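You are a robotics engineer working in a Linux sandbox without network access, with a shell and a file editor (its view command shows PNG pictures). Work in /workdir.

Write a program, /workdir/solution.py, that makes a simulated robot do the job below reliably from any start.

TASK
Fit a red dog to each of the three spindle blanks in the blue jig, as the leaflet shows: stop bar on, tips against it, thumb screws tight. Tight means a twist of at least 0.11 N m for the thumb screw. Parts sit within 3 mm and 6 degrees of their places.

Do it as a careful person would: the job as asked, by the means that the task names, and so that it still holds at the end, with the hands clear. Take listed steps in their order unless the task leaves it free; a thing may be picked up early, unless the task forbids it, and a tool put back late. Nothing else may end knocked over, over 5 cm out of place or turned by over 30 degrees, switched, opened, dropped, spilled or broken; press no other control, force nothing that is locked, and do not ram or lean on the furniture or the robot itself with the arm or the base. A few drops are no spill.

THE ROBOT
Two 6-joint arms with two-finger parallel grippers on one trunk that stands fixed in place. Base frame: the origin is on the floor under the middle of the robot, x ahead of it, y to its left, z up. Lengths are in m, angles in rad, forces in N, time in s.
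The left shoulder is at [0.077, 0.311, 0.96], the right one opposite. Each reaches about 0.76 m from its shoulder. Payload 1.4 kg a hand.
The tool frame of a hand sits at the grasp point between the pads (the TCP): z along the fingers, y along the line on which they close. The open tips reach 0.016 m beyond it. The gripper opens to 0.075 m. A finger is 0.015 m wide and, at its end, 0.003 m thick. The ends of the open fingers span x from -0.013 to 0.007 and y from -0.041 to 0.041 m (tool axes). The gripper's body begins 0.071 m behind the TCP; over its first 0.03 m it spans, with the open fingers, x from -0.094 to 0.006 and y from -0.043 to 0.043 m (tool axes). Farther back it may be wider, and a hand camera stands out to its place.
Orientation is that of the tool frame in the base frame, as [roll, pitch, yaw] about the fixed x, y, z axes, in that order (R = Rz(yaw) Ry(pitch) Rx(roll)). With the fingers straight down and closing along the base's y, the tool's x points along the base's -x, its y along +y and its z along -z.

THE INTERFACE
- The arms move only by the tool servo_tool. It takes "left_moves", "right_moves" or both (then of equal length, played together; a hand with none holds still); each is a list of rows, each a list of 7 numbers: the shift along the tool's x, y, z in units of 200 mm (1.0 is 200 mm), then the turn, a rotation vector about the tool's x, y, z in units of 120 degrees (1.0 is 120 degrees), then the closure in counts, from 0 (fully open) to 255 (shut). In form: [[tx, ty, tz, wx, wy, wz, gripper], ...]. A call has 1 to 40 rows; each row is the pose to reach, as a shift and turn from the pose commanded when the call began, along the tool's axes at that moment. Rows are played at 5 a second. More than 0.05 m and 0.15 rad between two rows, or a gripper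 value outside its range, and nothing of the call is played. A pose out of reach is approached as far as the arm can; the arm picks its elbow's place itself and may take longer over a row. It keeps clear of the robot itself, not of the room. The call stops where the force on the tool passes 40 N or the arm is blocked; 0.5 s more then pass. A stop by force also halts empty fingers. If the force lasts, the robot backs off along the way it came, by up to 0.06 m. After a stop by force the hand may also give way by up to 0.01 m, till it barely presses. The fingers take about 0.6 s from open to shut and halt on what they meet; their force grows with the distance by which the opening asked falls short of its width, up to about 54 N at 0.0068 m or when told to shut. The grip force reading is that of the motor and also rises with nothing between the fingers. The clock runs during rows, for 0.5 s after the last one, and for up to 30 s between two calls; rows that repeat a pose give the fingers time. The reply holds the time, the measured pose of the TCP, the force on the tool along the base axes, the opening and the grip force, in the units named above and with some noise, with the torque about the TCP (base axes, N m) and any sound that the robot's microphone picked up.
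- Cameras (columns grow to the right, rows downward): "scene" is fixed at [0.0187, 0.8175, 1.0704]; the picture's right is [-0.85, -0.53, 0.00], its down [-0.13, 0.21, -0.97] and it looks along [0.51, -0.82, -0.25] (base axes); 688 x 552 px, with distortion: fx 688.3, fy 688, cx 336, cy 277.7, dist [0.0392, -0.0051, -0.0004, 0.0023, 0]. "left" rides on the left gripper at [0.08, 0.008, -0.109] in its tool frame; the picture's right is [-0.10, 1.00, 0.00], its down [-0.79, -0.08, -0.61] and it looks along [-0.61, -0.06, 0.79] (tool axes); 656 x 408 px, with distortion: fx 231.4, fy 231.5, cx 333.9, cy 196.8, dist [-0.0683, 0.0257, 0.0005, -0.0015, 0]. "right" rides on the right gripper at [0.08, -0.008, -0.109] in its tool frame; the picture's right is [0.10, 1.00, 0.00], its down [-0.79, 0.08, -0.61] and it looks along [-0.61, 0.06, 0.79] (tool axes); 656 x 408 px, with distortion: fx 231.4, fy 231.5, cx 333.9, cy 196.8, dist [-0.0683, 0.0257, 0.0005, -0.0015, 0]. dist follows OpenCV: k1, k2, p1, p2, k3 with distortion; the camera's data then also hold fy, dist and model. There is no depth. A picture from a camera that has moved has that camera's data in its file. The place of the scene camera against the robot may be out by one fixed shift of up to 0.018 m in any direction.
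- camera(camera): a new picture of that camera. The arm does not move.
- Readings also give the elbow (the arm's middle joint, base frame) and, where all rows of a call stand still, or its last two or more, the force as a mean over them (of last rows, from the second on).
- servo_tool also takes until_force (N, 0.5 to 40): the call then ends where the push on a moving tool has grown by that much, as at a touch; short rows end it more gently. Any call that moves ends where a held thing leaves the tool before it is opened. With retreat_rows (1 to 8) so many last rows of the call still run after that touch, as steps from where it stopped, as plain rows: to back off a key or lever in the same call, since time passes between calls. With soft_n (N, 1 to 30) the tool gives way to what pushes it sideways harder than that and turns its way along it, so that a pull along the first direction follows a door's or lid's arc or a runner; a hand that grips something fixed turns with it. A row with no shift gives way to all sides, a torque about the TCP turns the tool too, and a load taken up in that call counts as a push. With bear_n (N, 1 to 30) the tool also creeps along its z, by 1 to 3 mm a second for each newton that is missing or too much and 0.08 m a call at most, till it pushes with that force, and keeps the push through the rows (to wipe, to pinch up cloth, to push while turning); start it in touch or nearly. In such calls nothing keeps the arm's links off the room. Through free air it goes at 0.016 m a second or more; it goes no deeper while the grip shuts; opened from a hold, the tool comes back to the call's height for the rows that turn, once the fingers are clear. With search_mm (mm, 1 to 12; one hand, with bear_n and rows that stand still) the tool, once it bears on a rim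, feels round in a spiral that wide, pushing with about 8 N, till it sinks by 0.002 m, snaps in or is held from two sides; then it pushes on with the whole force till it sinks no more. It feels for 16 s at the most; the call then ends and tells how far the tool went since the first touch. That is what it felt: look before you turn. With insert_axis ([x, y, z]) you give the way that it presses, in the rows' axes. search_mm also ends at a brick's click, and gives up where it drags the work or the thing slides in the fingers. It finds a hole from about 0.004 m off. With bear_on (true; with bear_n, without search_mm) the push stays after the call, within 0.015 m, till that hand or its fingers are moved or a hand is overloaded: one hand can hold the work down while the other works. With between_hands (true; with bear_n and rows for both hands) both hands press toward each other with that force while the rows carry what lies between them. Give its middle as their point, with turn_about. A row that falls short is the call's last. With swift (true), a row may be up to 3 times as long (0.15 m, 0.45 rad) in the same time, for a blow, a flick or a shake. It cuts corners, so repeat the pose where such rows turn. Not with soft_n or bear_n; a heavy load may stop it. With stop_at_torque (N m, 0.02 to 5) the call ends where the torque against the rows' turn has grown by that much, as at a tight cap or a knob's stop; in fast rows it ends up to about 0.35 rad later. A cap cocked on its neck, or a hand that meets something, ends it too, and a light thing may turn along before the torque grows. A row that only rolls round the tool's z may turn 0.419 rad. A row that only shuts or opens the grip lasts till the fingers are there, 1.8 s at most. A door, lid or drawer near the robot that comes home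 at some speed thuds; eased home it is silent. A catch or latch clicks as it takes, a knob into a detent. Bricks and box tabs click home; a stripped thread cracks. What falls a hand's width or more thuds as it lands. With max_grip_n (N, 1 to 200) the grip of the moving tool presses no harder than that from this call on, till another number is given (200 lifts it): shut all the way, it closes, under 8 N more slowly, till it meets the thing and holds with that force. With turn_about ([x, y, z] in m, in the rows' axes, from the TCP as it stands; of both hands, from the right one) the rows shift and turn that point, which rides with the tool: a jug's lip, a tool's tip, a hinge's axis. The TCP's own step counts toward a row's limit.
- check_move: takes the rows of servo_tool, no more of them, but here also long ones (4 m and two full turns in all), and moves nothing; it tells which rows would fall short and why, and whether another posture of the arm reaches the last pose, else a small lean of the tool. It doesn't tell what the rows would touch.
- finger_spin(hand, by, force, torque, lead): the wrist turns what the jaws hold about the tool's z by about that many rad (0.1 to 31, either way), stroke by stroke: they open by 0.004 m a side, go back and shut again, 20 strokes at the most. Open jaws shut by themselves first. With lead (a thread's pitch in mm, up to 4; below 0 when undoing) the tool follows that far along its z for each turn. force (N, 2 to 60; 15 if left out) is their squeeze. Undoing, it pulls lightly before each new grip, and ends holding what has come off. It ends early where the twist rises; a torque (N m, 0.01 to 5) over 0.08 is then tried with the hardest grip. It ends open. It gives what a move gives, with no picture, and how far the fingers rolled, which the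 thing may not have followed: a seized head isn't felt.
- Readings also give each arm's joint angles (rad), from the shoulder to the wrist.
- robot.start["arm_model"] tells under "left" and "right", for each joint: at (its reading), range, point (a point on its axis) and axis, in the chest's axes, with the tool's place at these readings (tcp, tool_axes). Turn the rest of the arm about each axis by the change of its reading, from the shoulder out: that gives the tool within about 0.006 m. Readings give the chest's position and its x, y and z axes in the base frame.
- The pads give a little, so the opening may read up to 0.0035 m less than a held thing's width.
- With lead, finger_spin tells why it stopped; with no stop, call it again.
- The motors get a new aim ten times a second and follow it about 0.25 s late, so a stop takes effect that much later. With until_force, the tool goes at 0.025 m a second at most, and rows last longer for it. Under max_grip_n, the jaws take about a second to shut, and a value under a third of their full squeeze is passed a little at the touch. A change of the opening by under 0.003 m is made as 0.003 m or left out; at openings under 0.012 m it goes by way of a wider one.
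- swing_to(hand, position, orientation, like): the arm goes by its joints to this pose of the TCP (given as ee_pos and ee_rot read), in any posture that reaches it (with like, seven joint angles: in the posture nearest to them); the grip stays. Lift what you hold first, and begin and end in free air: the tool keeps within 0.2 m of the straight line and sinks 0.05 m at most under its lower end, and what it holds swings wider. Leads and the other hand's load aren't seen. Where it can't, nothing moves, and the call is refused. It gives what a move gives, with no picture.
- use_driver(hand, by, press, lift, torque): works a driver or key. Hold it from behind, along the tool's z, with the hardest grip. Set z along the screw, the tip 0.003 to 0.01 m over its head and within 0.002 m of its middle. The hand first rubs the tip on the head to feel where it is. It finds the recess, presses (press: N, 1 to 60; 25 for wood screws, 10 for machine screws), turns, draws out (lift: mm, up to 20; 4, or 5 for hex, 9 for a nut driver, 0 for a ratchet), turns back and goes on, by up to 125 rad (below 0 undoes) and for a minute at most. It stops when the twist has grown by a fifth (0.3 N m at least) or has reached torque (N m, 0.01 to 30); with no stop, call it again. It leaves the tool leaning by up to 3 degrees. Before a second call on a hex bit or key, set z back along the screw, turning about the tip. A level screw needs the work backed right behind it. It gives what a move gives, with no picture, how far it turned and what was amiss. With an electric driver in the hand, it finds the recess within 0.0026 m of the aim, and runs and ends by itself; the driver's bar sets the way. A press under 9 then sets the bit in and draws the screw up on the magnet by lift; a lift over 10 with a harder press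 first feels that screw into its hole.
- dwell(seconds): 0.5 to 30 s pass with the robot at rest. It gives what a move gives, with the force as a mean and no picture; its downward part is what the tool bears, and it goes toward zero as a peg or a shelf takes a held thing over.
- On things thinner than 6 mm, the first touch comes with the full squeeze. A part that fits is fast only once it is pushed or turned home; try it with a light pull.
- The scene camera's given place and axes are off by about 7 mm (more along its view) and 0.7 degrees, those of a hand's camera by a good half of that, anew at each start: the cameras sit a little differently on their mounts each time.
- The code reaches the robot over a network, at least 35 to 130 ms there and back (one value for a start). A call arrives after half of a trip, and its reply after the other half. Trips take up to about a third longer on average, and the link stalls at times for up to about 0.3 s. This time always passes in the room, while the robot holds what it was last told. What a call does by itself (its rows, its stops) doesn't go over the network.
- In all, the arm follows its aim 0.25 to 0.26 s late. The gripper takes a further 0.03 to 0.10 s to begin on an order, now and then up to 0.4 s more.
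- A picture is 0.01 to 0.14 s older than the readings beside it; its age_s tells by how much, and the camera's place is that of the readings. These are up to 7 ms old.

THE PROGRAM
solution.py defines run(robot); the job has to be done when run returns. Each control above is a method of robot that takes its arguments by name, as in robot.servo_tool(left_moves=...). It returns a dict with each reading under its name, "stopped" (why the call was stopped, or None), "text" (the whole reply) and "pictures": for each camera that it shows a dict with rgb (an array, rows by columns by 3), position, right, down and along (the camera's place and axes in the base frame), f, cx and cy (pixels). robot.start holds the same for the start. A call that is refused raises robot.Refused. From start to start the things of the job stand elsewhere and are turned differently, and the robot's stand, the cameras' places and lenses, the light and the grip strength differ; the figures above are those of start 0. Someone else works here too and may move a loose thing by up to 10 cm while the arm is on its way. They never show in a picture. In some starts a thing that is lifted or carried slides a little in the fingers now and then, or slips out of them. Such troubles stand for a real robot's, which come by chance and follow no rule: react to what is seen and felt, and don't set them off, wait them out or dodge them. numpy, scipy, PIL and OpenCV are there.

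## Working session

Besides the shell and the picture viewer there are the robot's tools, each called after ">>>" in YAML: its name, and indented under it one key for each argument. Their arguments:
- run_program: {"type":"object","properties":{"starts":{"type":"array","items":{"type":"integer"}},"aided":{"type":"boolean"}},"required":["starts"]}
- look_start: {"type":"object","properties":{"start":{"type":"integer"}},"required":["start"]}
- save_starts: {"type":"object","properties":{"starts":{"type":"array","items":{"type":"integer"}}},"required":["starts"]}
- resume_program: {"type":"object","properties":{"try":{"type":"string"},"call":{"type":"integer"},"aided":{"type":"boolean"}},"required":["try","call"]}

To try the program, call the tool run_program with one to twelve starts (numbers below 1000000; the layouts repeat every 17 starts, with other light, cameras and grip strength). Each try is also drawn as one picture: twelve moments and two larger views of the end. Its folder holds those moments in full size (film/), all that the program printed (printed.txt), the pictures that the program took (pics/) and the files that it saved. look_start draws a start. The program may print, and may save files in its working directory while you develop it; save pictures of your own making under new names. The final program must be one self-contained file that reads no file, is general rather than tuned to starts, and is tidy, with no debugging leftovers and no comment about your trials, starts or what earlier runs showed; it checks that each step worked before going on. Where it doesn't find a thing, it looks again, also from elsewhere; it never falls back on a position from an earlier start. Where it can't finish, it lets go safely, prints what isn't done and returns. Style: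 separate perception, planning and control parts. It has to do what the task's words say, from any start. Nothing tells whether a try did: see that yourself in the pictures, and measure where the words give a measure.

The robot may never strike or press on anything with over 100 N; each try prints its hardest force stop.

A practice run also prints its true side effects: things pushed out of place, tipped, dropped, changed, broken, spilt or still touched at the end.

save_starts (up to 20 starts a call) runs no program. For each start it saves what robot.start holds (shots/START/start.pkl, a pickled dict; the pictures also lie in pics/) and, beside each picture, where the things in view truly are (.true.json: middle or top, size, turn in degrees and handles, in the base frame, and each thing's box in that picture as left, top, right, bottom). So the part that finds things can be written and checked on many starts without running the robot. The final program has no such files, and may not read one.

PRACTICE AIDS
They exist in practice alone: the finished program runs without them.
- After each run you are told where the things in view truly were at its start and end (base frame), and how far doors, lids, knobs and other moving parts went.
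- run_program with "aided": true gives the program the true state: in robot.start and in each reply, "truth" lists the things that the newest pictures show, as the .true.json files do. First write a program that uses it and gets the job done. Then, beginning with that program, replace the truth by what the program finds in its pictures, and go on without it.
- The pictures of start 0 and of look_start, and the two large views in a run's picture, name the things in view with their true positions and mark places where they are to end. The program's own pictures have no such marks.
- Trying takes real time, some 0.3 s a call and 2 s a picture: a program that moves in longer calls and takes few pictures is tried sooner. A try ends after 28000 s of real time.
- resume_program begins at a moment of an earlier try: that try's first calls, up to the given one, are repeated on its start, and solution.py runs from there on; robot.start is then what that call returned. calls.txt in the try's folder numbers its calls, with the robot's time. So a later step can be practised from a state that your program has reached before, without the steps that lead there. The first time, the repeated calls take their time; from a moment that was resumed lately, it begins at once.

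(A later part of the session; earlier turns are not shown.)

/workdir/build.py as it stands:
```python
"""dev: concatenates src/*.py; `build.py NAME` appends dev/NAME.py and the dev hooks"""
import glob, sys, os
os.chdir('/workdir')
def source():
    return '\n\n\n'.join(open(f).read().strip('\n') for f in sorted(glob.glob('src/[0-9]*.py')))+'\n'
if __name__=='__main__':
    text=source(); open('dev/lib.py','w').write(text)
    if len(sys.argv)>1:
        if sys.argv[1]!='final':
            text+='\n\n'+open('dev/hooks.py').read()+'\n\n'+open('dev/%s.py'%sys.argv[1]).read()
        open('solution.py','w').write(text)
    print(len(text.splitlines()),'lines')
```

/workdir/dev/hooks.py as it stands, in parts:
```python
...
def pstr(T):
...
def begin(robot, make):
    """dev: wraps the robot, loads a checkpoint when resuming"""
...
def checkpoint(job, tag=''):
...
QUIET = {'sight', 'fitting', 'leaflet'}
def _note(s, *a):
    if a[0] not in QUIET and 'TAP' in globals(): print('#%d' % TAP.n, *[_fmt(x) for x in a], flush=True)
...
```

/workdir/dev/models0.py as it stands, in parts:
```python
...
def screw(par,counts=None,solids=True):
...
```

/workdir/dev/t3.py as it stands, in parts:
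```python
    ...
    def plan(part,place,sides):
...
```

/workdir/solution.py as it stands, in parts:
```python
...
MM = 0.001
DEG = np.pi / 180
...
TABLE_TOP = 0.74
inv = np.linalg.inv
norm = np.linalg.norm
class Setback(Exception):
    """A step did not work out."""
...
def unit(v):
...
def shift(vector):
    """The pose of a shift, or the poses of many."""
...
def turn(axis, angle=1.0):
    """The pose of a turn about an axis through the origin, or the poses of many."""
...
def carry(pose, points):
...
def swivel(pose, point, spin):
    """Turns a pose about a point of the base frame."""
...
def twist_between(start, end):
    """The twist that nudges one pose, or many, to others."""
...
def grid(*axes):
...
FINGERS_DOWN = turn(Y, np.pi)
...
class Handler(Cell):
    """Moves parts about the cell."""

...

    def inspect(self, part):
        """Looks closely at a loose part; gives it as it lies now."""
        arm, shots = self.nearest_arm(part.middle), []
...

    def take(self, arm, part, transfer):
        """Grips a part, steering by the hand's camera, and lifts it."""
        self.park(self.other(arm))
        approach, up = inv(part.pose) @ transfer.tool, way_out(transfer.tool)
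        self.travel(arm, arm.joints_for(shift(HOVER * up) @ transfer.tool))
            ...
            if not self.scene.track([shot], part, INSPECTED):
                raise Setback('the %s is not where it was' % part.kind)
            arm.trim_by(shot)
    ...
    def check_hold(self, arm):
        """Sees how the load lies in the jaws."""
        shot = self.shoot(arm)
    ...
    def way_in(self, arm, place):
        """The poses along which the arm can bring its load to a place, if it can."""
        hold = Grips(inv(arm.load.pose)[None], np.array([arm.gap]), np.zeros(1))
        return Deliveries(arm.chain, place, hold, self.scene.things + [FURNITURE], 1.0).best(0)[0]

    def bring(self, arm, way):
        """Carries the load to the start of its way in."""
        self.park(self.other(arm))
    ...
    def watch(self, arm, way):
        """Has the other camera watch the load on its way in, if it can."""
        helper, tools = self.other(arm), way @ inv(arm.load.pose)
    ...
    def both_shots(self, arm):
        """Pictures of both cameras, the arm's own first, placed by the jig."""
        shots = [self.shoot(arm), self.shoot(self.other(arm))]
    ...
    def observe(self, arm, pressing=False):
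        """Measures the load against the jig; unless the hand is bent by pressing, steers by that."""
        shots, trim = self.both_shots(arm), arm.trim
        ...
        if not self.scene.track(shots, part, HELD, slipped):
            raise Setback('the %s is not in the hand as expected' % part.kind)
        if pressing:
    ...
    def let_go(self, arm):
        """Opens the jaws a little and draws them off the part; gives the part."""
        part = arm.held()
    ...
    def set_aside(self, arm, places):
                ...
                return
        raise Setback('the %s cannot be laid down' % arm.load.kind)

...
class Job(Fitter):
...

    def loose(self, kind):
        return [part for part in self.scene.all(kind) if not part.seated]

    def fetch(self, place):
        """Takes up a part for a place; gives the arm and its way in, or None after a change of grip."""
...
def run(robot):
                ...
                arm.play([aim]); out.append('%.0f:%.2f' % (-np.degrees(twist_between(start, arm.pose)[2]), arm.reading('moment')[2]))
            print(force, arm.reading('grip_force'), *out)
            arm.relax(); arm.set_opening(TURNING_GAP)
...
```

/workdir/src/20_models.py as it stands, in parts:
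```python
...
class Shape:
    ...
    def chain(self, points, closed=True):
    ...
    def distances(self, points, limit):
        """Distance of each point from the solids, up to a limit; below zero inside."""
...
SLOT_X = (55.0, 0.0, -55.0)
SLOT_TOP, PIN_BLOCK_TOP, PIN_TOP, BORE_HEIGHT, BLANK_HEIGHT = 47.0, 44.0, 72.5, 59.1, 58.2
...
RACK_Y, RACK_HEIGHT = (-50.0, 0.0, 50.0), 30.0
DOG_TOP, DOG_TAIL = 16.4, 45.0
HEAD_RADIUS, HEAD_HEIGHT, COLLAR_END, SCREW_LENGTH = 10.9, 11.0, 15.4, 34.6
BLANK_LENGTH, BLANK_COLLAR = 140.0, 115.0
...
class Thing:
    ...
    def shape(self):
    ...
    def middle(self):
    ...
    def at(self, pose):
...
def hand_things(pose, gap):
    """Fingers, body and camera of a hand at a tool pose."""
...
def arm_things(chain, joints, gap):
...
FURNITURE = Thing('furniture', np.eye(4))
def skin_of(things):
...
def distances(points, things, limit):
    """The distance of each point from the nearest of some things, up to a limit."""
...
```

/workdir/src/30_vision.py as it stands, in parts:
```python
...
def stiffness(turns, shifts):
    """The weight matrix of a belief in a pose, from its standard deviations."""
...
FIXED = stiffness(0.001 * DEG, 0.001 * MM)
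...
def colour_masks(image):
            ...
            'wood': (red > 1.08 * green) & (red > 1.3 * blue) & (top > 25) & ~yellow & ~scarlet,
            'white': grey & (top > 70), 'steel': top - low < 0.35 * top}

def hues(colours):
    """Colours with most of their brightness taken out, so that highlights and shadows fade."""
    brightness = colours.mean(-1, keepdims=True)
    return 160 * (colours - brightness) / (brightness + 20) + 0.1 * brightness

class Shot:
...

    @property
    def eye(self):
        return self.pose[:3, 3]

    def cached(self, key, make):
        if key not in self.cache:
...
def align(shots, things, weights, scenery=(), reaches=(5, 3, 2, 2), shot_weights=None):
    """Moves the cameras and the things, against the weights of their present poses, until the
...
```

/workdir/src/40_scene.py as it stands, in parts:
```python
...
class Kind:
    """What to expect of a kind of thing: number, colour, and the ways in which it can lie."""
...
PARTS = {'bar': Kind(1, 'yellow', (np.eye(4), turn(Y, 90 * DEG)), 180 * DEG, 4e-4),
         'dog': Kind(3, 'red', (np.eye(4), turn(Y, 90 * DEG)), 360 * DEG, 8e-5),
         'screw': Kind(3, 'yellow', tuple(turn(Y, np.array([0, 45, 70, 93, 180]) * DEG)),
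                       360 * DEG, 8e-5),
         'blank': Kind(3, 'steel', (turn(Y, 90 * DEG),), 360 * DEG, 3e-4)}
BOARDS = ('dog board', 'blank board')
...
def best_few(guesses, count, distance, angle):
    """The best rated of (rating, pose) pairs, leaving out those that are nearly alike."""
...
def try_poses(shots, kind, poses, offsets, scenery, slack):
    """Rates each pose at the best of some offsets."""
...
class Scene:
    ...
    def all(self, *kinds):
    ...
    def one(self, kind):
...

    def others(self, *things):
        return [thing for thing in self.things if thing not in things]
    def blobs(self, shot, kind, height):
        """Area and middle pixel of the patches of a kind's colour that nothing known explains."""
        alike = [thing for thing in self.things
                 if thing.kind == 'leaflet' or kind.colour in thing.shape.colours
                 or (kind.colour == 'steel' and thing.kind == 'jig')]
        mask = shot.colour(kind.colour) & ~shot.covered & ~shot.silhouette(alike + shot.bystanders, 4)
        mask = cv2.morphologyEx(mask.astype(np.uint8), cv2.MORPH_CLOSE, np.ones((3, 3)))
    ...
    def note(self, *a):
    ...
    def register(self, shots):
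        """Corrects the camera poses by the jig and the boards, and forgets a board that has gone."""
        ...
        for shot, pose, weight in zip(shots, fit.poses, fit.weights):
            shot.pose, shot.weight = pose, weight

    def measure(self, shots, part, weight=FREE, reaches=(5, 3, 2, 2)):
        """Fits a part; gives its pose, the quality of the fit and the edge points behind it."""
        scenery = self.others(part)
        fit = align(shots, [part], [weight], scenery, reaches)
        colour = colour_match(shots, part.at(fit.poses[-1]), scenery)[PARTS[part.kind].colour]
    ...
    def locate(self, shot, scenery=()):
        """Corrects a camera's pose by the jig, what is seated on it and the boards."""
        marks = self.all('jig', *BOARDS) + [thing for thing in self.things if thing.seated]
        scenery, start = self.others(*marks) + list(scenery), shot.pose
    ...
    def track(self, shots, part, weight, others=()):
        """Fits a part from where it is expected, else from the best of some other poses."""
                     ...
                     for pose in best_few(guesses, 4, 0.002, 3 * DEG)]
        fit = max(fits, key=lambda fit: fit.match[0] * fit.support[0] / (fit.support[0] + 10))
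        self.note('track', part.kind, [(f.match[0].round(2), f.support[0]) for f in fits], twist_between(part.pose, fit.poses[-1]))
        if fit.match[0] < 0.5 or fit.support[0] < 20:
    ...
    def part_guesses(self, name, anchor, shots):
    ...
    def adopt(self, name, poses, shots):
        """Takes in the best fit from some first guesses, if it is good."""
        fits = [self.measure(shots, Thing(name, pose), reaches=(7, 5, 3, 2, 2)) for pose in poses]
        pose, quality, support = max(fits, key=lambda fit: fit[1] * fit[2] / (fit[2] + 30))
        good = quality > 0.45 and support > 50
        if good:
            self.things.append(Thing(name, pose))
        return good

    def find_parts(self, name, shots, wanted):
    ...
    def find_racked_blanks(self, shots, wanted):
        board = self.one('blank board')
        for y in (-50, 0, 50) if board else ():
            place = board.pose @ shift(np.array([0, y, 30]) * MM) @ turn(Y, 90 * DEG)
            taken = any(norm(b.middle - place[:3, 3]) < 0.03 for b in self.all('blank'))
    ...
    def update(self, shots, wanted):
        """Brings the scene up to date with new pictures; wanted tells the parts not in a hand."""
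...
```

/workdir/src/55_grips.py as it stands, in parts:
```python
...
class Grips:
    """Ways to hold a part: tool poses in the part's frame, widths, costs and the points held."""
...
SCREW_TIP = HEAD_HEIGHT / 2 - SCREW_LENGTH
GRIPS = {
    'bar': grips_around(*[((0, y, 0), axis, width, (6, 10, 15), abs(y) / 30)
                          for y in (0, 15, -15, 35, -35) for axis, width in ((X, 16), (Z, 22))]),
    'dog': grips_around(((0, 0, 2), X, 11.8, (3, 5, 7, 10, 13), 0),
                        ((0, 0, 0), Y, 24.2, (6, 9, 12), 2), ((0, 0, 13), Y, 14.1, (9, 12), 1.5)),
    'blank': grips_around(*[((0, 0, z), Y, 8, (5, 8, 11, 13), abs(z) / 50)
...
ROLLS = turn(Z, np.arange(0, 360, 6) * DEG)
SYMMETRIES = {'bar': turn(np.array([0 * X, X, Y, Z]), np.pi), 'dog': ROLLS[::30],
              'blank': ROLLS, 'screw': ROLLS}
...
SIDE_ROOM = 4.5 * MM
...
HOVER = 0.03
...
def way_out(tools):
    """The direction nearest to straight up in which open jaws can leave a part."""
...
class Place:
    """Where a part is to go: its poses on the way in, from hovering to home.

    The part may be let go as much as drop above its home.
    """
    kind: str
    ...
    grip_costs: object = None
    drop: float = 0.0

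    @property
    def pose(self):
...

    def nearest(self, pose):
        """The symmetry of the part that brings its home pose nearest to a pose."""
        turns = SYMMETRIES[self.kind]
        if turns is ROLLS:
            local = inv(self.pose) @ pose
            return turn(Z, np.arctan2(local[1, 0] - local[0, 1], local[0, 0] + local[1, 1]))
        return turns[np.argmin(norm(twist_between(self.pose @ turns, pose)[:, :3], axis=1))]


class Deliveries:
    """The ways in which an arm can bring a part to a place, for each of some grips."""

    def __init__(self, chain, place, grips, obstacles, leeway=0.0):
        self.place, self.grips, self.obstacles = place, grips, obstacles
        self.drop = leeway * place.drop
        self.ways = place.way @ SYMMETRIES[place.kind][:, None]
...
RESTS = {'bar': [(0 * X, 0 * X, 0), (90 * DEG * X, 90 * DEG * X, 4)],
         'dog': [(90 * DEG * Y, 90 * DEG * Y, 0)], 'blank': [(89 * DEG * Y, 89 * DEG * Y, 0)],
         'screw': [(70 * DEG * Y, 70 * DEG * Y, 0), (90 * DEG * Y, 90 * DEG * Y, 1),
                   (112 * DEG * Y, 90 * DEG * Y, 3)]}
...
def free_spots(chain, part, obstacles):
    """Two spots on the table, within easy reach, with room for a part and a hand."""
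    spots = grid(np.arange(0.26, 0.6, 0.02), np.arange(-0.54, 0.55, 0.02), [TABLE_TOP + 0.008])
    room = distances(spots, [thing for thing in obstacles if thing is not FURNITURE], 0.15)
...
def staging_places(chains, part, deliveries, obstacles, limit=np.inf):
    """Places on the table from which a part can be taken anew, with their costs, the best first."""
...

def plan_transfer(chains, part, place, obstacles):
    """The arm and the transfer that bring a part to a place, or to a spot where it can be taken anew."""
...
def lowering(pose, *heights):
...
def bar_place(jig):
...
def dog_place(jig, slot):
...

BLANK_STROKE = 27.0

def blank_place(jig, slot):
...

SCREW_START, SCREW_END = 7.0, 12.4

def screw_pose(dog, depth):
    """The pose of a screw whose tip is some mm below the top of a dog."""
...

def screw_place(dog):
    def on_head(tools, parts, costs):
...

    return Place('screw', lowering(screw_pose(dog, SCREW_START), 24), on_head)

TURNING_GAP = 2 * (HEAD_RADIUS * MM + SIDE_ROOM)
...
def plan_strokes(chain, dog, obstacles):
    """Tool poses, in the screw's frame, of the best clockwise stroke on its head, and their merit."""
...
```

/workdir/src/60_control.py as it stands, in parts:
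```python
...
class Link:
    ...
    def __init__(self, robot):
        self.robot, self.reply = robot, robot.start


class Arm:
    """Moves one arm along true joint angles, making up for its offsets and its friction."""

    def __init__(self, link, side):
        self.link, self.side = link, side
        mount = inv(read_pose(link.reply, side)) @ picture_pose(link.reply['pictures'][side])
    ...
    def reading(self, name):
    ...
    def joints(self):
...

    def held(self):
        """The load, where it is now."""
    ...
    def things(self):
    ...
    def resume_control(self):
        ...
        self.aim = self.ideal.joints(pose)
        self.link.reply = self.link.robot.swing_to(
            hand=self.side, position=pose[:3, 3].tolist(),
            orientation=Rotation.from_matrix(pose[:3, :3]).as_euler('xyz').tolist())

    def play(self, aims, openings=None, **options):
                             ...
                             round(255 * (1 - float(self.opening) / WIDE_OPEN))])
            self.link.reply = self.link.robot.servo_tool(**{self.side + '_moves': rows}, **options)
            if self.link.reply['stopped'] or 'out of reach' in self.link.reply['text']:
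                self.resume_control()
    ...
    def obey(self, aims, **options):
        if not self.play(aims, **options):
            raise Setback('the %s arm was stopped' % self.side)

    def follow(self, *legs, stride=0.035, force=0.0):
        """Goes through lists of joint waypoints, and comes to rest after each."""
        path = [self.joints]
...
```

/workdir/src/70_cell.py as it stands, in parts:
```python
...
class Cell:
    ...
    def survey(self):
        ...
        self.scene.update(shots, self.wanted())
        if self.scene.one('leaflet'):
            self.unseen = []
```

View /tmp/a.png

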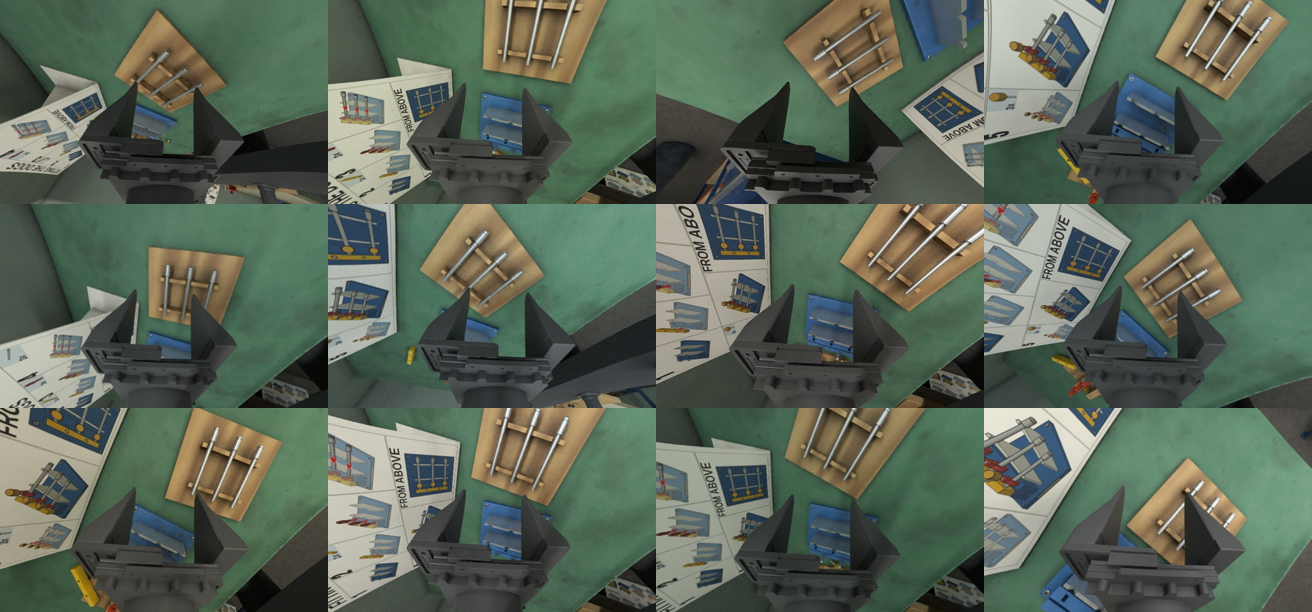

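```bash
cd /workdir; grep -v "^\[{" runs/029_start5/printed.txt | cut -c1-260 | tail -9; grep grip runs/028_start5/printed.txt | cut -c1-170 | sed -n '1,3p;16,26p'
```

```text
resumed /workdir/runs/028_start5/ck_462_end.pkl clock 1031.6
8 9.5 2:0.11 3:0.13 5:0.15 7:0.14 9:0.16 11:0.10 13:0.14 15:0.14 17:0.10 20:0.10 21:0.07 23:0.12 25:0.15 27:0.16 29:0.10 31:0.15 33:0.14 35:0.11 37:0.11 39:0.08
12 9.5 1:0.12 3:0.12 5:0.16 7:0.10 9:0.08 11:0.08 14:0.07 15:0.06 17:0.11 19:0.06 22:0.12 23:0.11 25:0.10 27:0.14 29:0.07 32:0.08 33:0.10 35:0.13 37:0.11 39:0.10
16 14.0 2:0.16 3:0.12 5:0.18 7:0.17 9:0.19 11:0.15 13:0.13 15:0.16 17:0.10 19:0.09 22:0.16 23:0.13 25:0.16 27:0.21 29:0.19 31:0.22 33:0.18 35:0.18 37:0.14 39:0.19
24 24.8 1:0.15 3:0.19 5:0.17 7:0.20 9:0.22 11:0.27 12:0.30 14:0.35 17:0.23 19:0.21 21:0.20 23:0.25 25:0.20 27:0.19 29:0.20 31:0.25 33:0.28 34:0.30 37:0.31 38:0.20
36 33.9 1:0.18 3:0.16 5:0.15 7:0.22 9:0.28 11:0.29 13:0.34 14:0.37 16:0.30 19:0.24 21:0.27 23:0.23 25:0.25 27:0.23 29:0.22 31:0.24 33:0.29 34:0.32 37:0.34 38:0.26
200 51.5 1:0.11 3:0.24 5:0.24 7:0.32 8:0.34 10:0.31 12:0.38 14:0.38 16:0.43 18:0.39 20:0.39 22:0.32 25:0.31 27:0.27 29:0.28 31:0.33 32:0.35 34:0.40 36:0.41 38:0.42
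checkpoint 612 end clock 1164.6 cpu 2
0 grip (0.0213, 9.8) Mz 0.0 0.05 -0.01 F [-1.5 -0.1 -0.1] (array([-0.1,  0.6, -7.4]), np.float64(1.1))
1 grip (0.0213, 10.6) Mz -0.03 0.04 0.0 F [ 0.2 -0.4  2. ] (array([-0.2,  0.5, -7.7]), np.float64(1.0))
2 grip (0.0213, 10.9) Mz 0.01 0.03 0.03 F [0.4 0.4 2. ] (array([-0.1,  0.4, -8. ]), np.float64(0.7))
15 grip (0.0213, 10.7) Mz 0.0 0.03 0.02 F [ 0.2 -0.2  2. ] (array([ -0.2,   0.4, -12.1]), np.float64(0.8))
16 grip (0.0213, 10.0) Mz 0.02 0.02 0.03 F [ 0.6 -0.1  1.6] (array([ -0.2,   0.5, -12.3]), np.float64(0.9))
17 grip (0.0213, 10.3) Mz 0.02 -0.01 0.01 F [-1.4 -0.2  1.1] (array([ -0.1,   0.5, -12.6]), np.float64(0.8))
18 grip (0.0213, 10.0) Mz -0.02 -0.01 0.01 F [-2.7 -0.1  0.8] (array([ -0.3,   0.4, -12.9]), np.float64(0.9))
19 grip (0.0213, 10.5) Mz 0.01 0.16 0.0 F [-1.1 -0.1  1.7] (array([ -0. ,   0.4, -13. ]), np.float64(0.7))
20 grip (0.0213, 9.4) Mz -0.01 0.09 0.04 F [-0.2  0.6  1.5] (array([ -0.3,   0.6, -13.1]), np.float64(1.3))
21 grip (0.0213, 10.3) Mz 0.0 0.09 0.03 F [-3.   0.7  1.2] (array([ -0.1,   0.6, -13.2]), np.float64(0.9))
22 grip (0.0213, 9.8) Mz -0.01 0.1 0.01 F [-1.4 -0.8  1.4] (array([  0. ,   0.4, -13.3]), np.float64(0.7))
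23 grip (0.0213, 9.9) Mz 0.04 0.09 0.0 F [-0.8 -0.8  1.4] (array([ -0.2,   0.5, -13. ]), np.float64(0.9))
24 grip (0.0213, 9.4) Mz 0.02 0.11 0.04 F [-0.9 -1.   1. ] (array([ -0.1,   0.6, -13.2]), np.float64(1.0))
25 grip (0.0213, 9.9) Mz -0.01 0.13 0.01 F [-0.5  0.7  1.8] (array([ -0. ,   0.5, -13.1]), np.float64(0.8))
```

```bash
cd /workdir; mkdir -p backup; cp -r src backup/src_$(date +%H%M); python3 - <<'E'
def edit(p, *pairs):
    s=open(p).read()
    for a,b in pairs:
        assert s.count(a)==1, (p,a,s.count(a))
        s=s.replace(a,b)
    open(p,'w').write(s)

edit('src/30_vision.py',
 ('''    """Colours with most of their brightness taken out, so that highlights and shadows fade."""
    brightness = colours.mean(-1, keepdims=True)
    return 160 * (colours - brightness) / (brightness + 20) + 0.1 * brightness''',
  '''    """Colours with nearly all their brightness taken out, so that highlights on steel fade."""
    return 1.8 * colours - 1.75 * colours.mean(-1, keepdims=True)'''),
 ("'steel': top - low < 0.35 * top}", "'steel': (top - low < 0.18 * top) & (top > 45)}"))

edit('src/40_scene.py',
 ("'dog': Kind(3, 'red', (np.eye(4), turn(Y, 90 * DEG)), 360 * DEG, 8e-5),",
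  "'dog': Kind(3, 'red', (np.eye(4), turn(Y, 90 * DEG), turn(X, DOG_ON_EDGE)), 360 * DEG, 8e-5),"),
 ('''        alike = [thing for thing in self.things
                 if thing.kind == 'leaflet' or kind.colour in thing.shape.colours
                 or (kind.colour == 'steel' and thing.kind == 'jig')]
''','''        alike = [thing for thing in self.things
                 if thing.kind == 'leaflet' or kind.colour in thing.shape.colours]
'''),
 ('''            shot.pose, shot.weight = pose, weight

    def measure''','''            shot.pose, shot.weight = pose, weight
        for mark, pose, match in zip(marks, fit.poses[len(shots):], fit.match):
            if mark.kind in BOARDS and match > 0.6:
                mark.pose = pose

    def measure'''),
 ("marks = self.all('jig', *BOARDS) + [thing for thing in self.things if thing.seated]",
  "marks = self.all('jig', *BOARDS) + [part for part in self.all('bar', 'dog', 'blank') if part.seated]"),
 ('''        fit = max(fits, key=lambda fit: fit.match[0] * fit.support[0] / (fit.support[0] + 10))
        self.note('track\'''','''        fit = max(fits, key=lambda fit: fit.match[0] * fit.support[0] / (fit.support[0] + 10)
                  - 10 * norm((fit.poses[-1] - part.pose)[:3, 3]))
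        self.note('track\''''),
 ('''        """Takes in the best fit from some first guesses, if it is good."""''',
  '''        """Takes in the best fit from some first guesses, if it is good, and gives it."""'''),
 ('''        good = quality > 0.45 and support > 50
        if good:
            self.things.append(Thing(name, pose))
        return good
''','''        self.note('adopt', name, quality, support, pstr(pose))
        if quality < 0.45 or support < 50:
            return None
        self.things.append(Thing(name, pose))
        return self.things[-1]
'''),
 ('''        for y in (-50, 0, 50) if board else ():
            place = board.pose @ shift(np.array([0, y, 30]) * MM) @ turn(Y, 90 * DEG)''',
  '''        for y in RACK_Y if board else ():
            place = board.pose @ shift(np.array([0, y, RACK_HEIGHT]) * MM) @ turn(Y, 90 * DEG)'''),
 ('''    def others(self, *things):''','''    def loose(self, kind):
        return [part for part in self.all(kind) if not part.seated]

    def others(self, *things):'''))

edit('src/20_models.py',
 ("DOG_TOP, DOG_TAIL = 16.4, 45.0\n", "DOG_TOP, DOG_TAIL, DOG_ON_EDGE = 16.4, 45.0, 78.3 * DEG\n"))

edit('src/55_grips.py',
 ("""         'dog': [(90 * DEG * Y, 90 * DEG * Y, 0)], 'blank': [(89 * DEG * Y, 89 * DEG * Y, 0)],
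""","""         'dog': [(90 * DEG * Y, 90 * DEG * Y, 0), (DOG_ON_EDGE * X, DOG_ON_EDGE * X, 0.5)],
         'blank': [(89 * DEG * Y, 89 * DEG * Y, 0)],
"""),
 ("np.arange(0.26, 0.6, 0.02)","np.arange(0.3, 0.6, 0.02)"),
 ("BLANK_STROKE = 27.0","BLANK_STROKE = 31.0"),
 ("SCREW_START, SCREW_END = 7.0, 12.4","SCREW_START, SCREW_END = 7.0, 13.1"),
 ('''def plan_transfer(''','''def upright_releases(chain, load, obstacles):
    """Places at which an upright hand can let its load go just above the table, however it lies."""
    reach = skin_of([load] + hand_things(np.eye(4), 0))[:, 2].max() + 3 * MM
    for spot, yaw in itertools.product(free_spots(chain, load, obstacles), np.arange(0, 360, 60) * DEG):
        tool = shift([*spot[:2], TABLE_TOP + reach]) @ turn(Z, yaw) @ FINGERS_DOWN
        yield Place(load.kind, lowering(tool @ load.pose, 30))


def plan_transfer('''),
 ('''def screw_place(dog):''','''def screw_depth(dog, pose):
    return DOG_TOP - carry(inv(dog.pose) @ pose, SCREW_TIP * MM * Z)[2] / MM


def screw_place(dog):'''))

edit('src/60_control.py',
 ('''        self.robot, self.reply = robot, robot.start
''','''        self.robot, self.reply = robot, robot.start

    def order(self, control, **arguments):
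        try:
            self.reply = getattr(self.robot, control)(**arguments)
        except self.robot.Refused as refusal:
            raise Setback('the robot refused: %s' % refusal) from None
'''),
 ('''        self.link.reply = self.link.robot.swing_to(
            hand=self.side, position=pose[:3, 3].tolist(),
            orientation=Rotation.from_matrix(pose[:3, :3]).as_euler('xyz').tolist())
''','''        self.link.order('swing_to', hand=self.side, position=pose[:3, 3].tolist(),
                        orientation=Rotation.from_matrix(pose[:3, :3]).as_euler('xyz').tolist())
'''),
 ('''            self.link.reply = self.link.robot.servo_tool(**{self.side + '_moves': rows}, **options)
''','''            self.link.order('servo_tool', **{self.side + '_moves': rows}, **options)
'''),
 ('''        if not self.play(aims, **options):
            raise Setback('the %s arm was stopped' % self.side)
''','''        if not self.play(aims, **options):
            raise Setback('the %s arm was stopped' % self.side)
        if self.load and self.is_empty:
            raise Setback('the %s has slipped out of the hand' % self.load.kind)
'''),
 ('''    def held(self):''','''    @property
    def is_empty(self):
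        return self.gap < 1.5 * MM

    def held(self):'''))
E
cat > src/75_handling.py <<'E'
# ======================================================================================
# Handling: taking parts up, carrying them and setting them down
# ======================================================================================

INSPECTED = stiffness(1.5 * DEG, 1.2 * MM)
HELD = stiffness(2 * DEG, 2 * MM)
IN_JAWS = stiffness(np.array([3, 12, 3]) * DEG, np.array([2.5, 0.6, 2.5]) * MM)
LIFT = {'bar': 0.035, 'dog': 0.05, 'blank': 0.03, 'screw': 0.035}
HARDEST_GRIP = 200
SEARCH_SPOTS = grid((0.3, 0.46, 0.62), np.arange(-0.45, 0.46, 0.18))


def probes_on(part):
    points = part.shape.points
    return carry(part.pose, points[::len(points) // 40])


class Handler(Cell):
    """Moves parts about the cell."""

    def __init__(self, robot):
        super().__init__(robot)
        self.last_seen = np.array([0.45, 0.2])
        self.random = np.random.default_rng(0)

    def look_twice(self, probes, reach):
        """Two pictures of some points, from different sides, by the nearer arm."""
        arm = min(self.arms, key=lambda arm: norm(arm.chain.base[:3, 3] - probes.mean(0)))
        self.park(self.other(arm))
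        arm.set_opening(0.06)
        first = self.look(arm, probes, reach)
        return [first, self.look(arm, probes, reach, [first])]

    def search(self, kind):
        """Looks over the table, outward from where a part was last seen, until none is missing."""
        spots = SEARCH_SPOTS + self.random.uniform(-0.03, 0.03, SEARCH_SPOTS.shape)
        for spot in [self.last_seen, *spots[np.argsort(norm(spots - self.last_seen, axis=1))]]:
            if len(self.scene.all(kind)) >= PARTS[kind].count:
                return
            self.scene.note('search', kind, spot)
            with contextlib.suppress(Setback):
                self.scene.update(self.look_twice(patch(spot, 0.07, 0.02), (0.18, 0.3)), self.wanted())

    def inspect(self, part):
        """Looks closely at a loose part; gives it as it lies now."""
        self.last_seen, kind = part.middle[:2], part.kind
        shots = self.look_twice(probes_on(part), (0.13, 0.25))
        self.scene.register(shots)
        self.scene.things.remove(part)
        part = self.scene.adopt(kind, [part.pose] + self.scene.part_guesses(kind, part.pose[:3, 3], shots),
                                shots)
        self.scene.update(shots, self.wanted())
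        if part not in self.scene.things:
            raise Setback('the %s is not where it was' % kind)
        return part

    def take(self, arm, part, transfer):
        """Grips a part, steering by the hand's camera, and lifts it."""
        self.park(self.other(arm))
        approach, up = inv(part.pose) @ transfer.tool, way_out(transfer.tool)
        arm.trim = np.eye(4)
        self.travel(arm, arm.joints_for(shift(HOVER * up) @ transfer.tool))
        arm.set_opening(transfer.opening)
        for height in (0.4 * HOVER, 0):
            shot = self.shoot(arm)
            self.scene.locate(shot)
            if not self.scene.track([shot], part, INSPECTED):
                raise Setback('the %s is not where it was' % part.kind)
            arm.trim_by(shot)
            arm.glide(shift(height * up) @ part.pose @ approach)
        self.scene.note('approach', twist_between(part.pose @ approach, arm.pose))
        arm.set_opening(0, HARDEST_GRIP)
        self.scene.note('gap', arm.gap, transfer.width)
        if not -3.5 * MM < arm.gap - transfer.width < 2.5 * MM:
            arm.set_opening(max(transfer.opening, arm.gap + SIDE_ROOM))
            raise Setback('the jaws did not meet the %s as planned' % part.kind)
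        self.scene.things.remove(part)
        arm.load = part.at(inv(transfer.grip))
        self.lift(arm)

    def lift(self, arm):
        """Lifts the load clear and sees how it is held; a blank is first drawn out of its dog."""
        part = arm.held()
        for dog in self.scene.all('dog') if part.kind == 'blank' else ():
            *aside, along = carry(inv(part.pose), dog.pose[:3, 3])
            draw = along + (BLANK_LENGTH / 2 + 12) * MM
            if norm(aside) < 5 * MM and 0 < draw < 0.04:
                arm.glide(shift(draw * part.pose[:3, 2]) @ arm.pose, stride=0.003)
        arm.glide(shift(LIFT[part.kind] * Z) @ arm.pose)
        self.check_hold(arm)

    def check_hold(self, arm):
        """Sees how the load lies in the jaws."""
        shot = self.shoot(arm)
        shot.pose, shot.bystanders = arm.calibration.finger_mount, []
        near = np.arange(-6, 7, 1.5) * MM
        turns = turn(Y, np.arange(-24, 25, 6) * DEG)
        guesses = try_poses([shot], arm.load.kind, turns @ arm.load.pose, grid(near, [0], near), [], 1)
        fits = [align([shot], [arm.load.at(pose)], [IN_JAWS], shot_weights=[FIXED])
                for pose in [arm.load.pose] + best_few(guesses, 3, 0.003, 8 * DEG)]
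        fit = max(fits, key=lambda fit: fit.match[0] * fit.support[0] / (fit.support[0] + 20))
        self.scene.note('hold', [(f.match[0].round(2), f.support[0]) for f in fits], twist_between(arm.load.pose, fit.poses[1]))
        arm.load.pose = fit.poses[1]

    def way_in(self, arm, place):
        """The poses along which the arm can bring its load to a place, if it can."""
        hold = Grips(inv(arm.load.pose)[None], np.array([arm.gap]), np.zeros(1))
        return Deliveries(arm.chain, place, hold, self.scene.things + [FURNITURE], 1.0).best(0)[0]

    def bring(self, arm, way):
        """Carries the load to the start of its way in."""
        self.park(self.other(arm))
        arm.trim = np.eye(4)
        self.travel(arm, arm.joints_for(way[0] @ inv(arm.load.pose)))

    def watch(self, arm, way):
        """Has the other camera watch the load on its way in, if it can."""
        helper, tools = self.other(arm), way @ inv(arm.load.pose)
        keep_off = [thing for tool in (tools[-1], shift(HOVER * Z) @ tools[0])
                    for thing in arm_things(arm.chain, arm.chain.joints(tool), arm.gap)]
        helper.set_opening(0.06)
        with contextlib.suppress(Setback):
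            self.point_camera(helper, probes_on(arm.load.at(way[1])), (0.12, 0.36),
                              [(tools[1] @ arm.calibration.mount)[:3, 3]], keep_off)

    def both_shots(self, arm):
        """Pictures of both cameras, the arm's own first, placed by the jig."""
        shots = [self.shoot(arm), self.shoot(self.other(arm))]
        for shot in shots:
            self.scene.locate(shot, [arm.held()] if arm.load else [])
        return shots

    def observe(self, arm, pressing=False):
        """Measures the load against the jig; unless the hand is bent by pressing, steers by that."""
        shots, trim = self.both_shots(arm), arm.trim
        arm.trim_by(shots[0])
        shots[1].bystanders, part = arm.things(), arm.held()
        slipped = arm.pose @ turn(Y, np.arange(-20, 21, 4) * DEG) @ arm.load.pose
        if not self.scene.track(shots, part, HELD, slipped):
            raise Setback('the %s is not in the hand as expected' % part.kind)
        if pressing:
            arm.trim = trim
        else:
            arm.load.pose = inv(arm.pose) @ part.pose
        return part.pose

    def move_load(self, arm, *poses, stride=0.004, force=0.0):
        arm.glide(*(pose @ inv(arm.load.pose) for pose in poses), stride=stride, force=force)

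    def let_go(self, arm):
        """Opens the jaws a little and draws them off the part; gives the part."""
        part = arm.held()
        self.scene.things.append(part)
        self.last_seen, arm.load = part.middle[:2], None
        arm.set_opening(arm.gap + SIDE_ROOM + MM)
        arm.glide(shift(HOVER * way_out(arm.pose)) @ arm.pose)
        return part

    def set_aside(self, arm, places=()):
        """Lays the load on the table, at the first of some places that the hold allows or anyhow."""
        anyhow = upright_releases(arm.chain, arm.load, self.scene.things)
        for place in itertools.chain(places, anyhow):
            way = self.way_in(arm, place)
            if way is not None:
                self.bring(arm, way)
                self.move_load(arm, way[-1], force=-Z)
                arm.relax()
                self.let_go(arm)
                return
        raise Setback('the %s cannot be laid down' % arm.load.kind)

    def withdraw(self, arm):
        """Gets a hand out from among the things, and takes stock of what it holds."""
        arm.resume_control()
        if arm.load and arm.is_empty:
            self.last_seen, arm.load = arm.pose[:2, 3], None
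        if arm.gap < 0.03 and not arm.load and arm.reading('grip_force') > 5:
            arm.set_opening(arm.gap + SIDE_ROOM)
        for _ in range(3):
            if distances(carry(arm.pose, self.mover(arm).points), self.scene.things + [FURNITURE],
                         HOVER).min() > 0.015:
                break
            if arm.load:
                self.lift(arm)
            else:
                arm.glide(shift(HOVER * way_out(arm.pose)) @ arm.pose)
        if arm.load:
            self.check_hold(arm)
E
cat > src/80_fitting.py <<'E'
# ======================================================================================
# Fitting: the parts into the jig
# ======================================================================================

LEAN = 7 * DEG
DOG_TIP = -DOG_TAIL * MM * Z
IN_THREAD = stiffness(1 * DEG, np.array([0.4, 0.4, 2]) * MM)
LIGHT_GRIP, FIRM_GRIP = 8, 27
SEATED_TWIST, TIGHT_TWIST = 0.06, 0.16


def raised(pose, height):
    return shift(height * MM * Z) @ pose


class Fitter(Handler):
    """Seats held parts. Each seat method begins at the start of a way in, with the other camera
    on it, and ends ready to let go."""

    def seat_bar(self, arm, way):
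        """Lowers the bar over the chamfered pins."""
        entry, bias = raised(way[-1], PIN_TOP - PIN_BLOCK_TOP), np.zeros(3)
        for _ in range(5):
            self.move_load(arm, raised(entry, 18), shift(bias) @ raised(entry, 10))
            self.observe(arm)
            self.move_load(arm, shift(bias) @ raised(entry, -6), stride=0.003)
            miss = self.observe(arm, pressing=True)[:3, 3] - entry[:3, 3]
            self.scene.note('bar miss', miss * 1e3)
            if miss[2] < -3.5 * MM:
                self.move_load(arm, raised(way[-1], -1), force=-2 * Z)
                arm.relax()
                return
            bias[:2] -= 0.5 * miss[:2]
        raise Setback('the bar does not go on the pins')

    def feel_in(self, arm, entry, tip, directions, short, snug):
        """Lands a tip leaning, short of a hole, and drags it on until its low edge has dropped in.

        entry is the part's pose with the tip in the hole's mouth.
        """
        mouth = carry(entry, tip)
        for direction in directions:
            leaning = shift(-short * direction) @ swivel(entry, mouth, LEAN * np.cross(Z, direction))
            self.move_load(arm, raised(leaning, 20), raised(leaning, 11))
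            self.observe(arm)
            self.move_load(arm, raised(leaning, -1.5), stride=0.003)
            arm.push([drag * direction - 2 * Z for drag in (0, 1, 1.5, 2, 2.5, 3, 3.5, 3.5)],
                     carry(arm.held().pose, tip))
            miss = carry(self.observe(arm, pressing=True), tip) - mouth
            self.scene.note('tip miss', miss * 1e3, direction, list(arm.joints.round(2)))
            if miss[2] < -0.8 * MM and norm(miss[:2]) < snug:
                return
            arm.relax()
        raise Setback('the %s does not find its hole' % arm.load.kind)

    def seat_dog(self, arm, way):
        entry = raised(way[-1], SLOT_TOP - BORE_HEIGHT + DOG_TAIL)
        corners = unit(grid((-1, 1), (-1, 1), [0])) @ self.scene.one('jig').pose[:3, :3].T
        inward = sorted(corners, key=lambda corner: corner @ (entry - arm.chain.base)[:3, 3])
        self.feel_in(arm, entry, DOG_TIP, inward[:2] * 2, 3 * MM, 1.6 * MM)
        self.move_load(arm, raised(entry, -5), raised(way[-1], -1), stride=0.003, force=-2.5 * Z)
        self.scene.note('dog down', twist_between(way[-1], arm.held().pose), arm.reading('force'))
        arm.relax()

    def seat_blank(self, arm, way):
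        """Lays the blank in its notches and slides it through the dog up to the bar."""
        laid, ahead = way[-2], -way[-1][:3, 2]
        self.move_load(arm, raised(laid, 20), raised(laid, 11))
        self.observe(arm)
        self.move_load(arm, raised(laid, -1), stride=0.003, force=-Z)
        self.move_load(arm, way[-1], stride=0.002, force=2 * ahead - 2 * Z)
        for push in (3, 5, 7):
            arm.push([push * ahead - Z] * 3, arm.pose[:3, 3])
            miss = twist_between(way[-1], self.observe(arm, pressing=True))
            self.scene.note('slid', miss, arm.reading('force'))
            if miss[3:] @ ahead > -1.2 * MM:
                arm.push([1.5 * ahead] * 2, arm.pose[:3, 3])
                return
        raise Setback('the blank does not slide up to the bar')

    def seat_screw(self, arm, way):
        """Stands the screw in the mouth of the threaded hole."""
        entry = raised(way[-1], SCREW_START)
        inward = unit((arm.chain.base - entry)[:3, 3] * [1, 1, 0])
        directions = turn(Z, np.array([0, 0, 40, -40, 0]) * DEG)[:, :3, :3] @ inward
        self.feel_in(arm, entry, SCREW_TIP * MM * Z, directions, 1.5 * MM, 1.2 * MM)
        self.move_load(arm, raised(entry, -3), way[-1], stride=0.003, force=-2.5 * Z)
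        arm.relax()

    def confirm(self, arm, part, place):
        """Checks that a part that has been let go sits in its place, and marks it as seated."""
        if not self.scene.track(self.both_shots(arm), part, HELD, [place.pose @ place.nearest(part.pose)]):
            raise Setback('the %s is not where it was let go' % part.kind)
        home = place.pose @ place.nearest(part.pose)
        error = twist_between(home, part.pose)
        self.scene.note('confirm', part.kind, error)
        if norm(error[3:]) > place.leeway[0] or norm(error[:3]) > place.leeway[1]:
            raise Setback('the %s is not seated' % part.kind)
        part.pose, part.seated = home, True

    def gauge(self, arm, screw, dog):
        """How deep a screw stands in its dog, in mm; the hand steers by the same picture."""
        shot = self.shoot(arm)
        self.scene.locate(shot)
        arm.trim_by(shot)
        if not self.scene.track([shot], screw, IN_THREAD):
            raise Setback('the screw is not seen in its dog')
        depth = screw_depth(dog, screw.pose)
        screw.pose = screw_pose(dog, depth)
        return depth

    def stroke(self, arm, path, grip, limit=np.inf):
        """Turns a screw along a path, or until two readings of the twist pass a limit, and goes
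        back open. Gives the twist."""
        arm.set_opening(0, grip)
        twists, done = [], 1
        for leg in np.array_split(path[1:], max(len(path) // 4, 2) if limit < np.inf else 1):
            arm.follow(leg, force=-1.5 * Z)
            twists, done = twists[-1:] + [arm.reading('moment')[2]], done + len(leg)
            if len(twists) == 2 and min(twists) > limit:
                break
        self.scene.note('stroke', grip, done, arm.gap, twists, arm.reading('force'))
        arm.relax()
        arm.set_opening(TURNING_GAP)
        arm.follow(path[:done][::-1])
        return min(twists)

    def tighten(self, screw, dog):
        """Runs a screw in with a light grip, which slips at the seat, and tightens it with a firm one."""
        obstacles = self.scene.others(screw) + [FURNITURE]
        arm, grips, merit = max(((arm, *plan_strokes(arm.calibration.chain, dog, obstacles))
                                 for arm in self.arms), key=lambda plan: plan[2])
        self.scene.note('strokes', arm.side, merit, len(grips))
        if not merit:
            raise Setback('there is no way to turn the screw')
        self.park(self.other(arm))
        arm.set_opening(TURNING_GAP)
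        arm.trim = np.eye(4)
        self.travel(arm, arm.joints_for(raised(screw.pose @ grips[0], 28)))
        for height in (12, 0):
            depth = self.gauge(arm, screw, dog)
            arm.glide(raised(screw.pose @ grips[0], height))
        depths, twists, firm = [depth], [0.0], False
        for _ in range(45):
            path, running = arm.joints_for(screw.pose @ grips), np.median(twists)
            if firm:
                twist = self.stroke(arm, path, FIRM_GRIP, running + TIGHT_TWIST)
            else:
                twist = self.stroke(arm, path, LIGHT_GRIP)
                twists.append(twist)
            depths.append(self.gauge(arm, screw, dog))
            self.scene.note('depth', depths[-1])
            near_seat = depths[-1] > SCREW_END - 1.5
            if firm and near_seat and twist > running + TIGHT_TWIST:
                arm.glide(shift(HOVER * way_out(arm.pose)) @ arm.pose)
                return
            stalled = len(depths) > 3 and depths[-1] < depths[-4] + 0.3
            firm = stalled or (near_seat and (firm or twist > running + SEATED_TWIST))
        raise Setback('the screw does not come tight')
E
cat > src/90_job.py <<'E'
# ======================================================================================
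# The job
# ======================================================================================

ATTEMPTS = 9


class Job(Fitter):
    """Works through the steps of the leaflet, and starts a step over after a setback."""

    def __init__(self, robot):
        super().__init__(robot)
        self.done, self.setbacks = 0, 0
        self.seated = {}

    def choose(self, kind):
        """The part of a kind that was last seen or handled; another one after many setbacks."""
        self.search(kind)
        parts = self.scene.loose(kind)
        if not parts:
            raise Setback('no %s was found' % kind)
        return parts[-1 - self.setbacks // 3 % len(parts)]

    def staging(self, arm, place, planned):
        """Places at which to lay the load down for a better grip, a planned one first."""
        yield from planned
        chains, obstacles = [each.calibration.chain for each in self.arms], self.scene.things + [FURNITURE]
        deliveries = [Deliveries(chain, place, GRIPS[place.kind], obstacles) for chain in chains]
        for _, aside in staging_places(chains, arm.held(), deliveries, obstacles):
            yield aside

    def fetch(self, place):
        """Gets a part into a hand that can bring it to a place; gives the arm and its way in."""
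        for _ in range(4):
            arm, planned = next((arm for arm in self.arms if arm.load), None), []
            if arm is None:
                part = self.inspect(self.choose(place.kind))
                k, transfer = plan_transfer([each.calibration.chain for each in self.arms], part, place,
                                            self.scene.others(part) + [FURNITURE])
                arm, planned = self.arms[k], [] if transfer.place is place else [transfer.place]
                self.scene.note('plan', arm.side, transfer.cost, transfer.place is place, pstr(transfer.grip), list(arm.chain.joints(transfer.tool).round(2)))
                self.take(arm, part, transfer)
            way = self.way_in(arm, place)
            if way is not None:
                return arm, way
            self.scene.note('aside')
            self.set_aside(arm, self.staging(arm, place, planned))
        raise Setback('no fitting grip on the %s was found' % place.kind)

    def fit(self, kind, slot=None):
        """Fetches a part and seats it."""
        jig = self.scene.one('jig')
        place, seat = {'bar': lambda: (bar_place(jig), self.seat_bar),
                       'dog': lambda: (dog_place(jig, slot), self.seat_dog),
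                       'blank': lambda: (blank_place(jig, slot), self.seat_blank),
                       'screw': lambda: (screw_place(self.seated['dog', slot]), self.seat_screw)}[kind]()
        arm, way = self.fetch(place)
        self.bring(arm, way)
        self.watch(arm, way)
        seat(arm, way)
        part = self.let_go(arm)
        self.confirm(arm, part, place)
        self.seated[kind, slot] = part

    def fasten(self, slot):
        self.tighten(self.seated['screw', slot], self.seated['dog', slot])

    def steps(self):
        """The name of each step, its method and that method's arguments."""
        slots = list(zip(('far', 'middle', 'near'), SLOT_X))
        steps = [('finding the things', self.survey), ('stop bar', self.fit, 'bar')]
        for kind in ('dog', 'blank'):
            steps += [('%s %s' % (name, kind), self.fit, kind, slot) for name, slot in slots]
        for name, slot in slots:
            steps += [(name + ' thumb screw', self.fit, 'screw', slot),
                      ('tightening the %s thumb screw' % name, self.fasten, slot)]
        return steps

    def recover(self):
        for arm in self.arms:
            with contextlib.suppress(Setback):
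                self.withdraw(arm)

    def work(self):
        """Does the steps in their order; gives the names of those that are not done."""
        steps = self.steps()
        while self.done < len(steps) and self.setbacks < ATTEMPTS:
            name, method, *arguments = steps[self.done]
            try:
                method(*arguments)
                self.done, self.setbacks = self.done + 1, 0
                checkpoint(self, name.replace(' ', '_'))
            except Setback as setback:
                print('%s: %s' % (name, setback))
                self.setbacks += 1
                checkpoint(self, 'setback')
                self.recover()
        return [name for name, *_ in steps[self.done:]]

    def stand_back(self):
        """Lays down whatever is still held and takes both hands clear."""
        for arm in sorted(self.arms, key=lambda arm: arm.load is None) * 2:
            try:
                if arm.load:
                    self.set_aside(arm)
                self.park(arm)
            except Setback:
                self.recover()


def run(robot):
    job = Job(robot)
    undone = job.work()
    job.stand_back()
    print('Not done: ' + ', '.join(undone) if undone else 'All three dogs are fitted and tight.')
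E
python3 - <<'E'
def edit(p, *pairs):
    s=open(p).read()
    for a,b in pairs:
        assert s.count(a)==1, (p,a,s.count(a))
        s=s.replace(a,b)
    open(p,'w').write(s)
edit('/workdir/src/55_grips.py',
 ('''    The part may be let go as much as drop above its home.
''','''    The part may be let go as much as drop above its home, and counts as seated within the
    leeway's distance and angle.
'''),
 ('''    drop: float = 0.0
''','''    drop: float = 0.0
    leeway: tuple = (1.8 * MM, 4 * DEG)
'''),
 ("def __init__(self, chain, place, grips, obstacles, leeway=0.0):","def __init__(self, chain, place, grips, obstacles, may_drop=False):"),
 ("self.drop = leeway * place.drop","self.drop = place.drop if may_drop else 0.0"),
 ("lowering(screw_pose(dog, SCREW_START), 24), on_head)","lowering(screw_pose(dog, SCREW_START), 28, 8), on_head, leeway=(4 * MM, 9 * DEG))"))
edit('/workdir/src/75_handling.py',("[FURNITURE], 1.0).best","[FURNITURE], True).best"))
edit('/workdir/src/70_cell.py',("""        if self.scene.one('leaflet'):
""","""        self.scene.things.sort(key=lambda thing: thing.middle[2])
        if self.scene.one('leaflet'):
"""))
E
cat > dev/x_all.py <<'E'
def run(robot):
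    tap, job = begin(robot, Job); QUIET.update(('locate', 'track'))
    try:
        if 'RECOVER' in globals() or job.setbacks: job.recover()
        undone = job.work(); job.stand_back(); checkpoint(job, 'end')
    except Exception: traceback.print_exc(file=sys.stdout); checkpoint(job, 'fail'); undone = ['crash']
    print('\n' * 3 + 'SUMMARY', 'not done: %s' % undone[:1] if undone else 'all done', 'clock', tap.clock, 'cpu %.0f' % time.process_time())
E
sed -i 's/^def _note(s, \*a):/def _note(s, *a):/' dev/hooks.py; python3 build.py x_all; python3 -c "import ast;ast.parse(open('solution.py').read())"; python3 -m pyflakes solution.py 2>/dev/null | head
```

```text
2672 lines
```

```bash
cd /workdir; cat > dev/ed.py <<'E'
def edit(p, *pairs):
    p = '/workdir/' + p
    s=open(p).read()
    for a,b in pairs:
        assert s.count(a)==1, (p,a,s.count(a))
        s=s.replace(a,b)
    open(p,'w').write(s)
E
python3 - <<'E'
exec(open('dev/ed.py').read())
edit('src/55_grips.py',
 ('''    def nearest(self, pose):
        """The symmetry of the part that brings its home pose nearest to a pose."""
        turns = SYMMETRIES[self.kind]
        if turns is ROLLS:
            local = inv(self.pose) @ pose
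            return turn(Z, np.arctan2(local[1, 0] - local[0, 1], local[0, 0] + local[1, 1]))
        return turns[np.argmin(norm(twist_between(self.pose @ turns, pose)[:, :3], axis=1))]
''','''    def home(self, pose):
        """Of the home poses that the part's symmetry makes alike, the one nearest to a pose."""
        if SYMMETRIES[self.kind] is ROLLS:
            local = inv(self.pose) @ pose
            return self.pose @ turn(Z, np.arctan2(local[1, 0] - local[0, 1], local[0, 0] + local[1, 1]))
        homes = self.pose @ SYMMETRIES[self.kind]
        return homes[np.argmin(norm(twist_between(homes, pose)[:, :3], axis=1))]

    def holds(self, part):
        error = twist_between(self.home(part.pose), part.pose)
        return norm(error[3:]) < self.leeway[0] and norm(error[:3]) < self.leeway[1]
'''))
s=open('src/80_fitting.py').read()
a=s.index("    def confirm("); b=s.index("    def gauge(")
open('src/80_fitting.py','w').write(s[:a]+s[b:])
s=open('src/90_job.py').read()
a=s.index("    def choose("); b=s.index("    def staging(")
s=s[:a]+'''    def lying_in(self, place):
        return [part for part in self.scene.loose(place.kind)
                if norm((part.pose - place.pose)[:3, 3]) < 0.025]

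    def choose(self, place):
        """The part that was last seen or handled; another one after many setbacks."""
        self.search(place.kind)
        parts = self.lying_in(place) or self.scene.loose(place.kind)
        if not parts:
            raise Setback('no %s was found' % place.kind)
        return parts[-1 - self.setbacks // 3 % len(parts)]

'''+s[b:]
s=s.replace("self.choose(place.kind)","self.choose(place)")
a=s.index("        arm, way = self.fetch(place)\n"); b=s.index("    def fasten(")
s=s[:a]+'''        part = next(map(self.inspect, self.lying_in(place)), None)
        if not (part and place.holds(part)):
            arm, way = self.fetch(place)
            self.bring(arm, way)
            self.watch(arm, way)
            seat(arm, way)
            part = self.let_go(arm)
            seen = self.scene.track(self.both_shots(arm), part, HELD, [place.home(part.pose)])
            self.scene.note('confirm', kind, seen, twist_between(place.home(part.pose), part.pose))
            if not (seen and place.holds(part)):
                raise Setback('the %s is not seated' % kind)
        part.pose, part.seated = place.home(part.pose), True
        self.seated[kind, slot] = part

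'''+s[b:]
open('src/90_job.py','w').write(s)
E
python3 build.py x_all
```

```text
2675 lines
```

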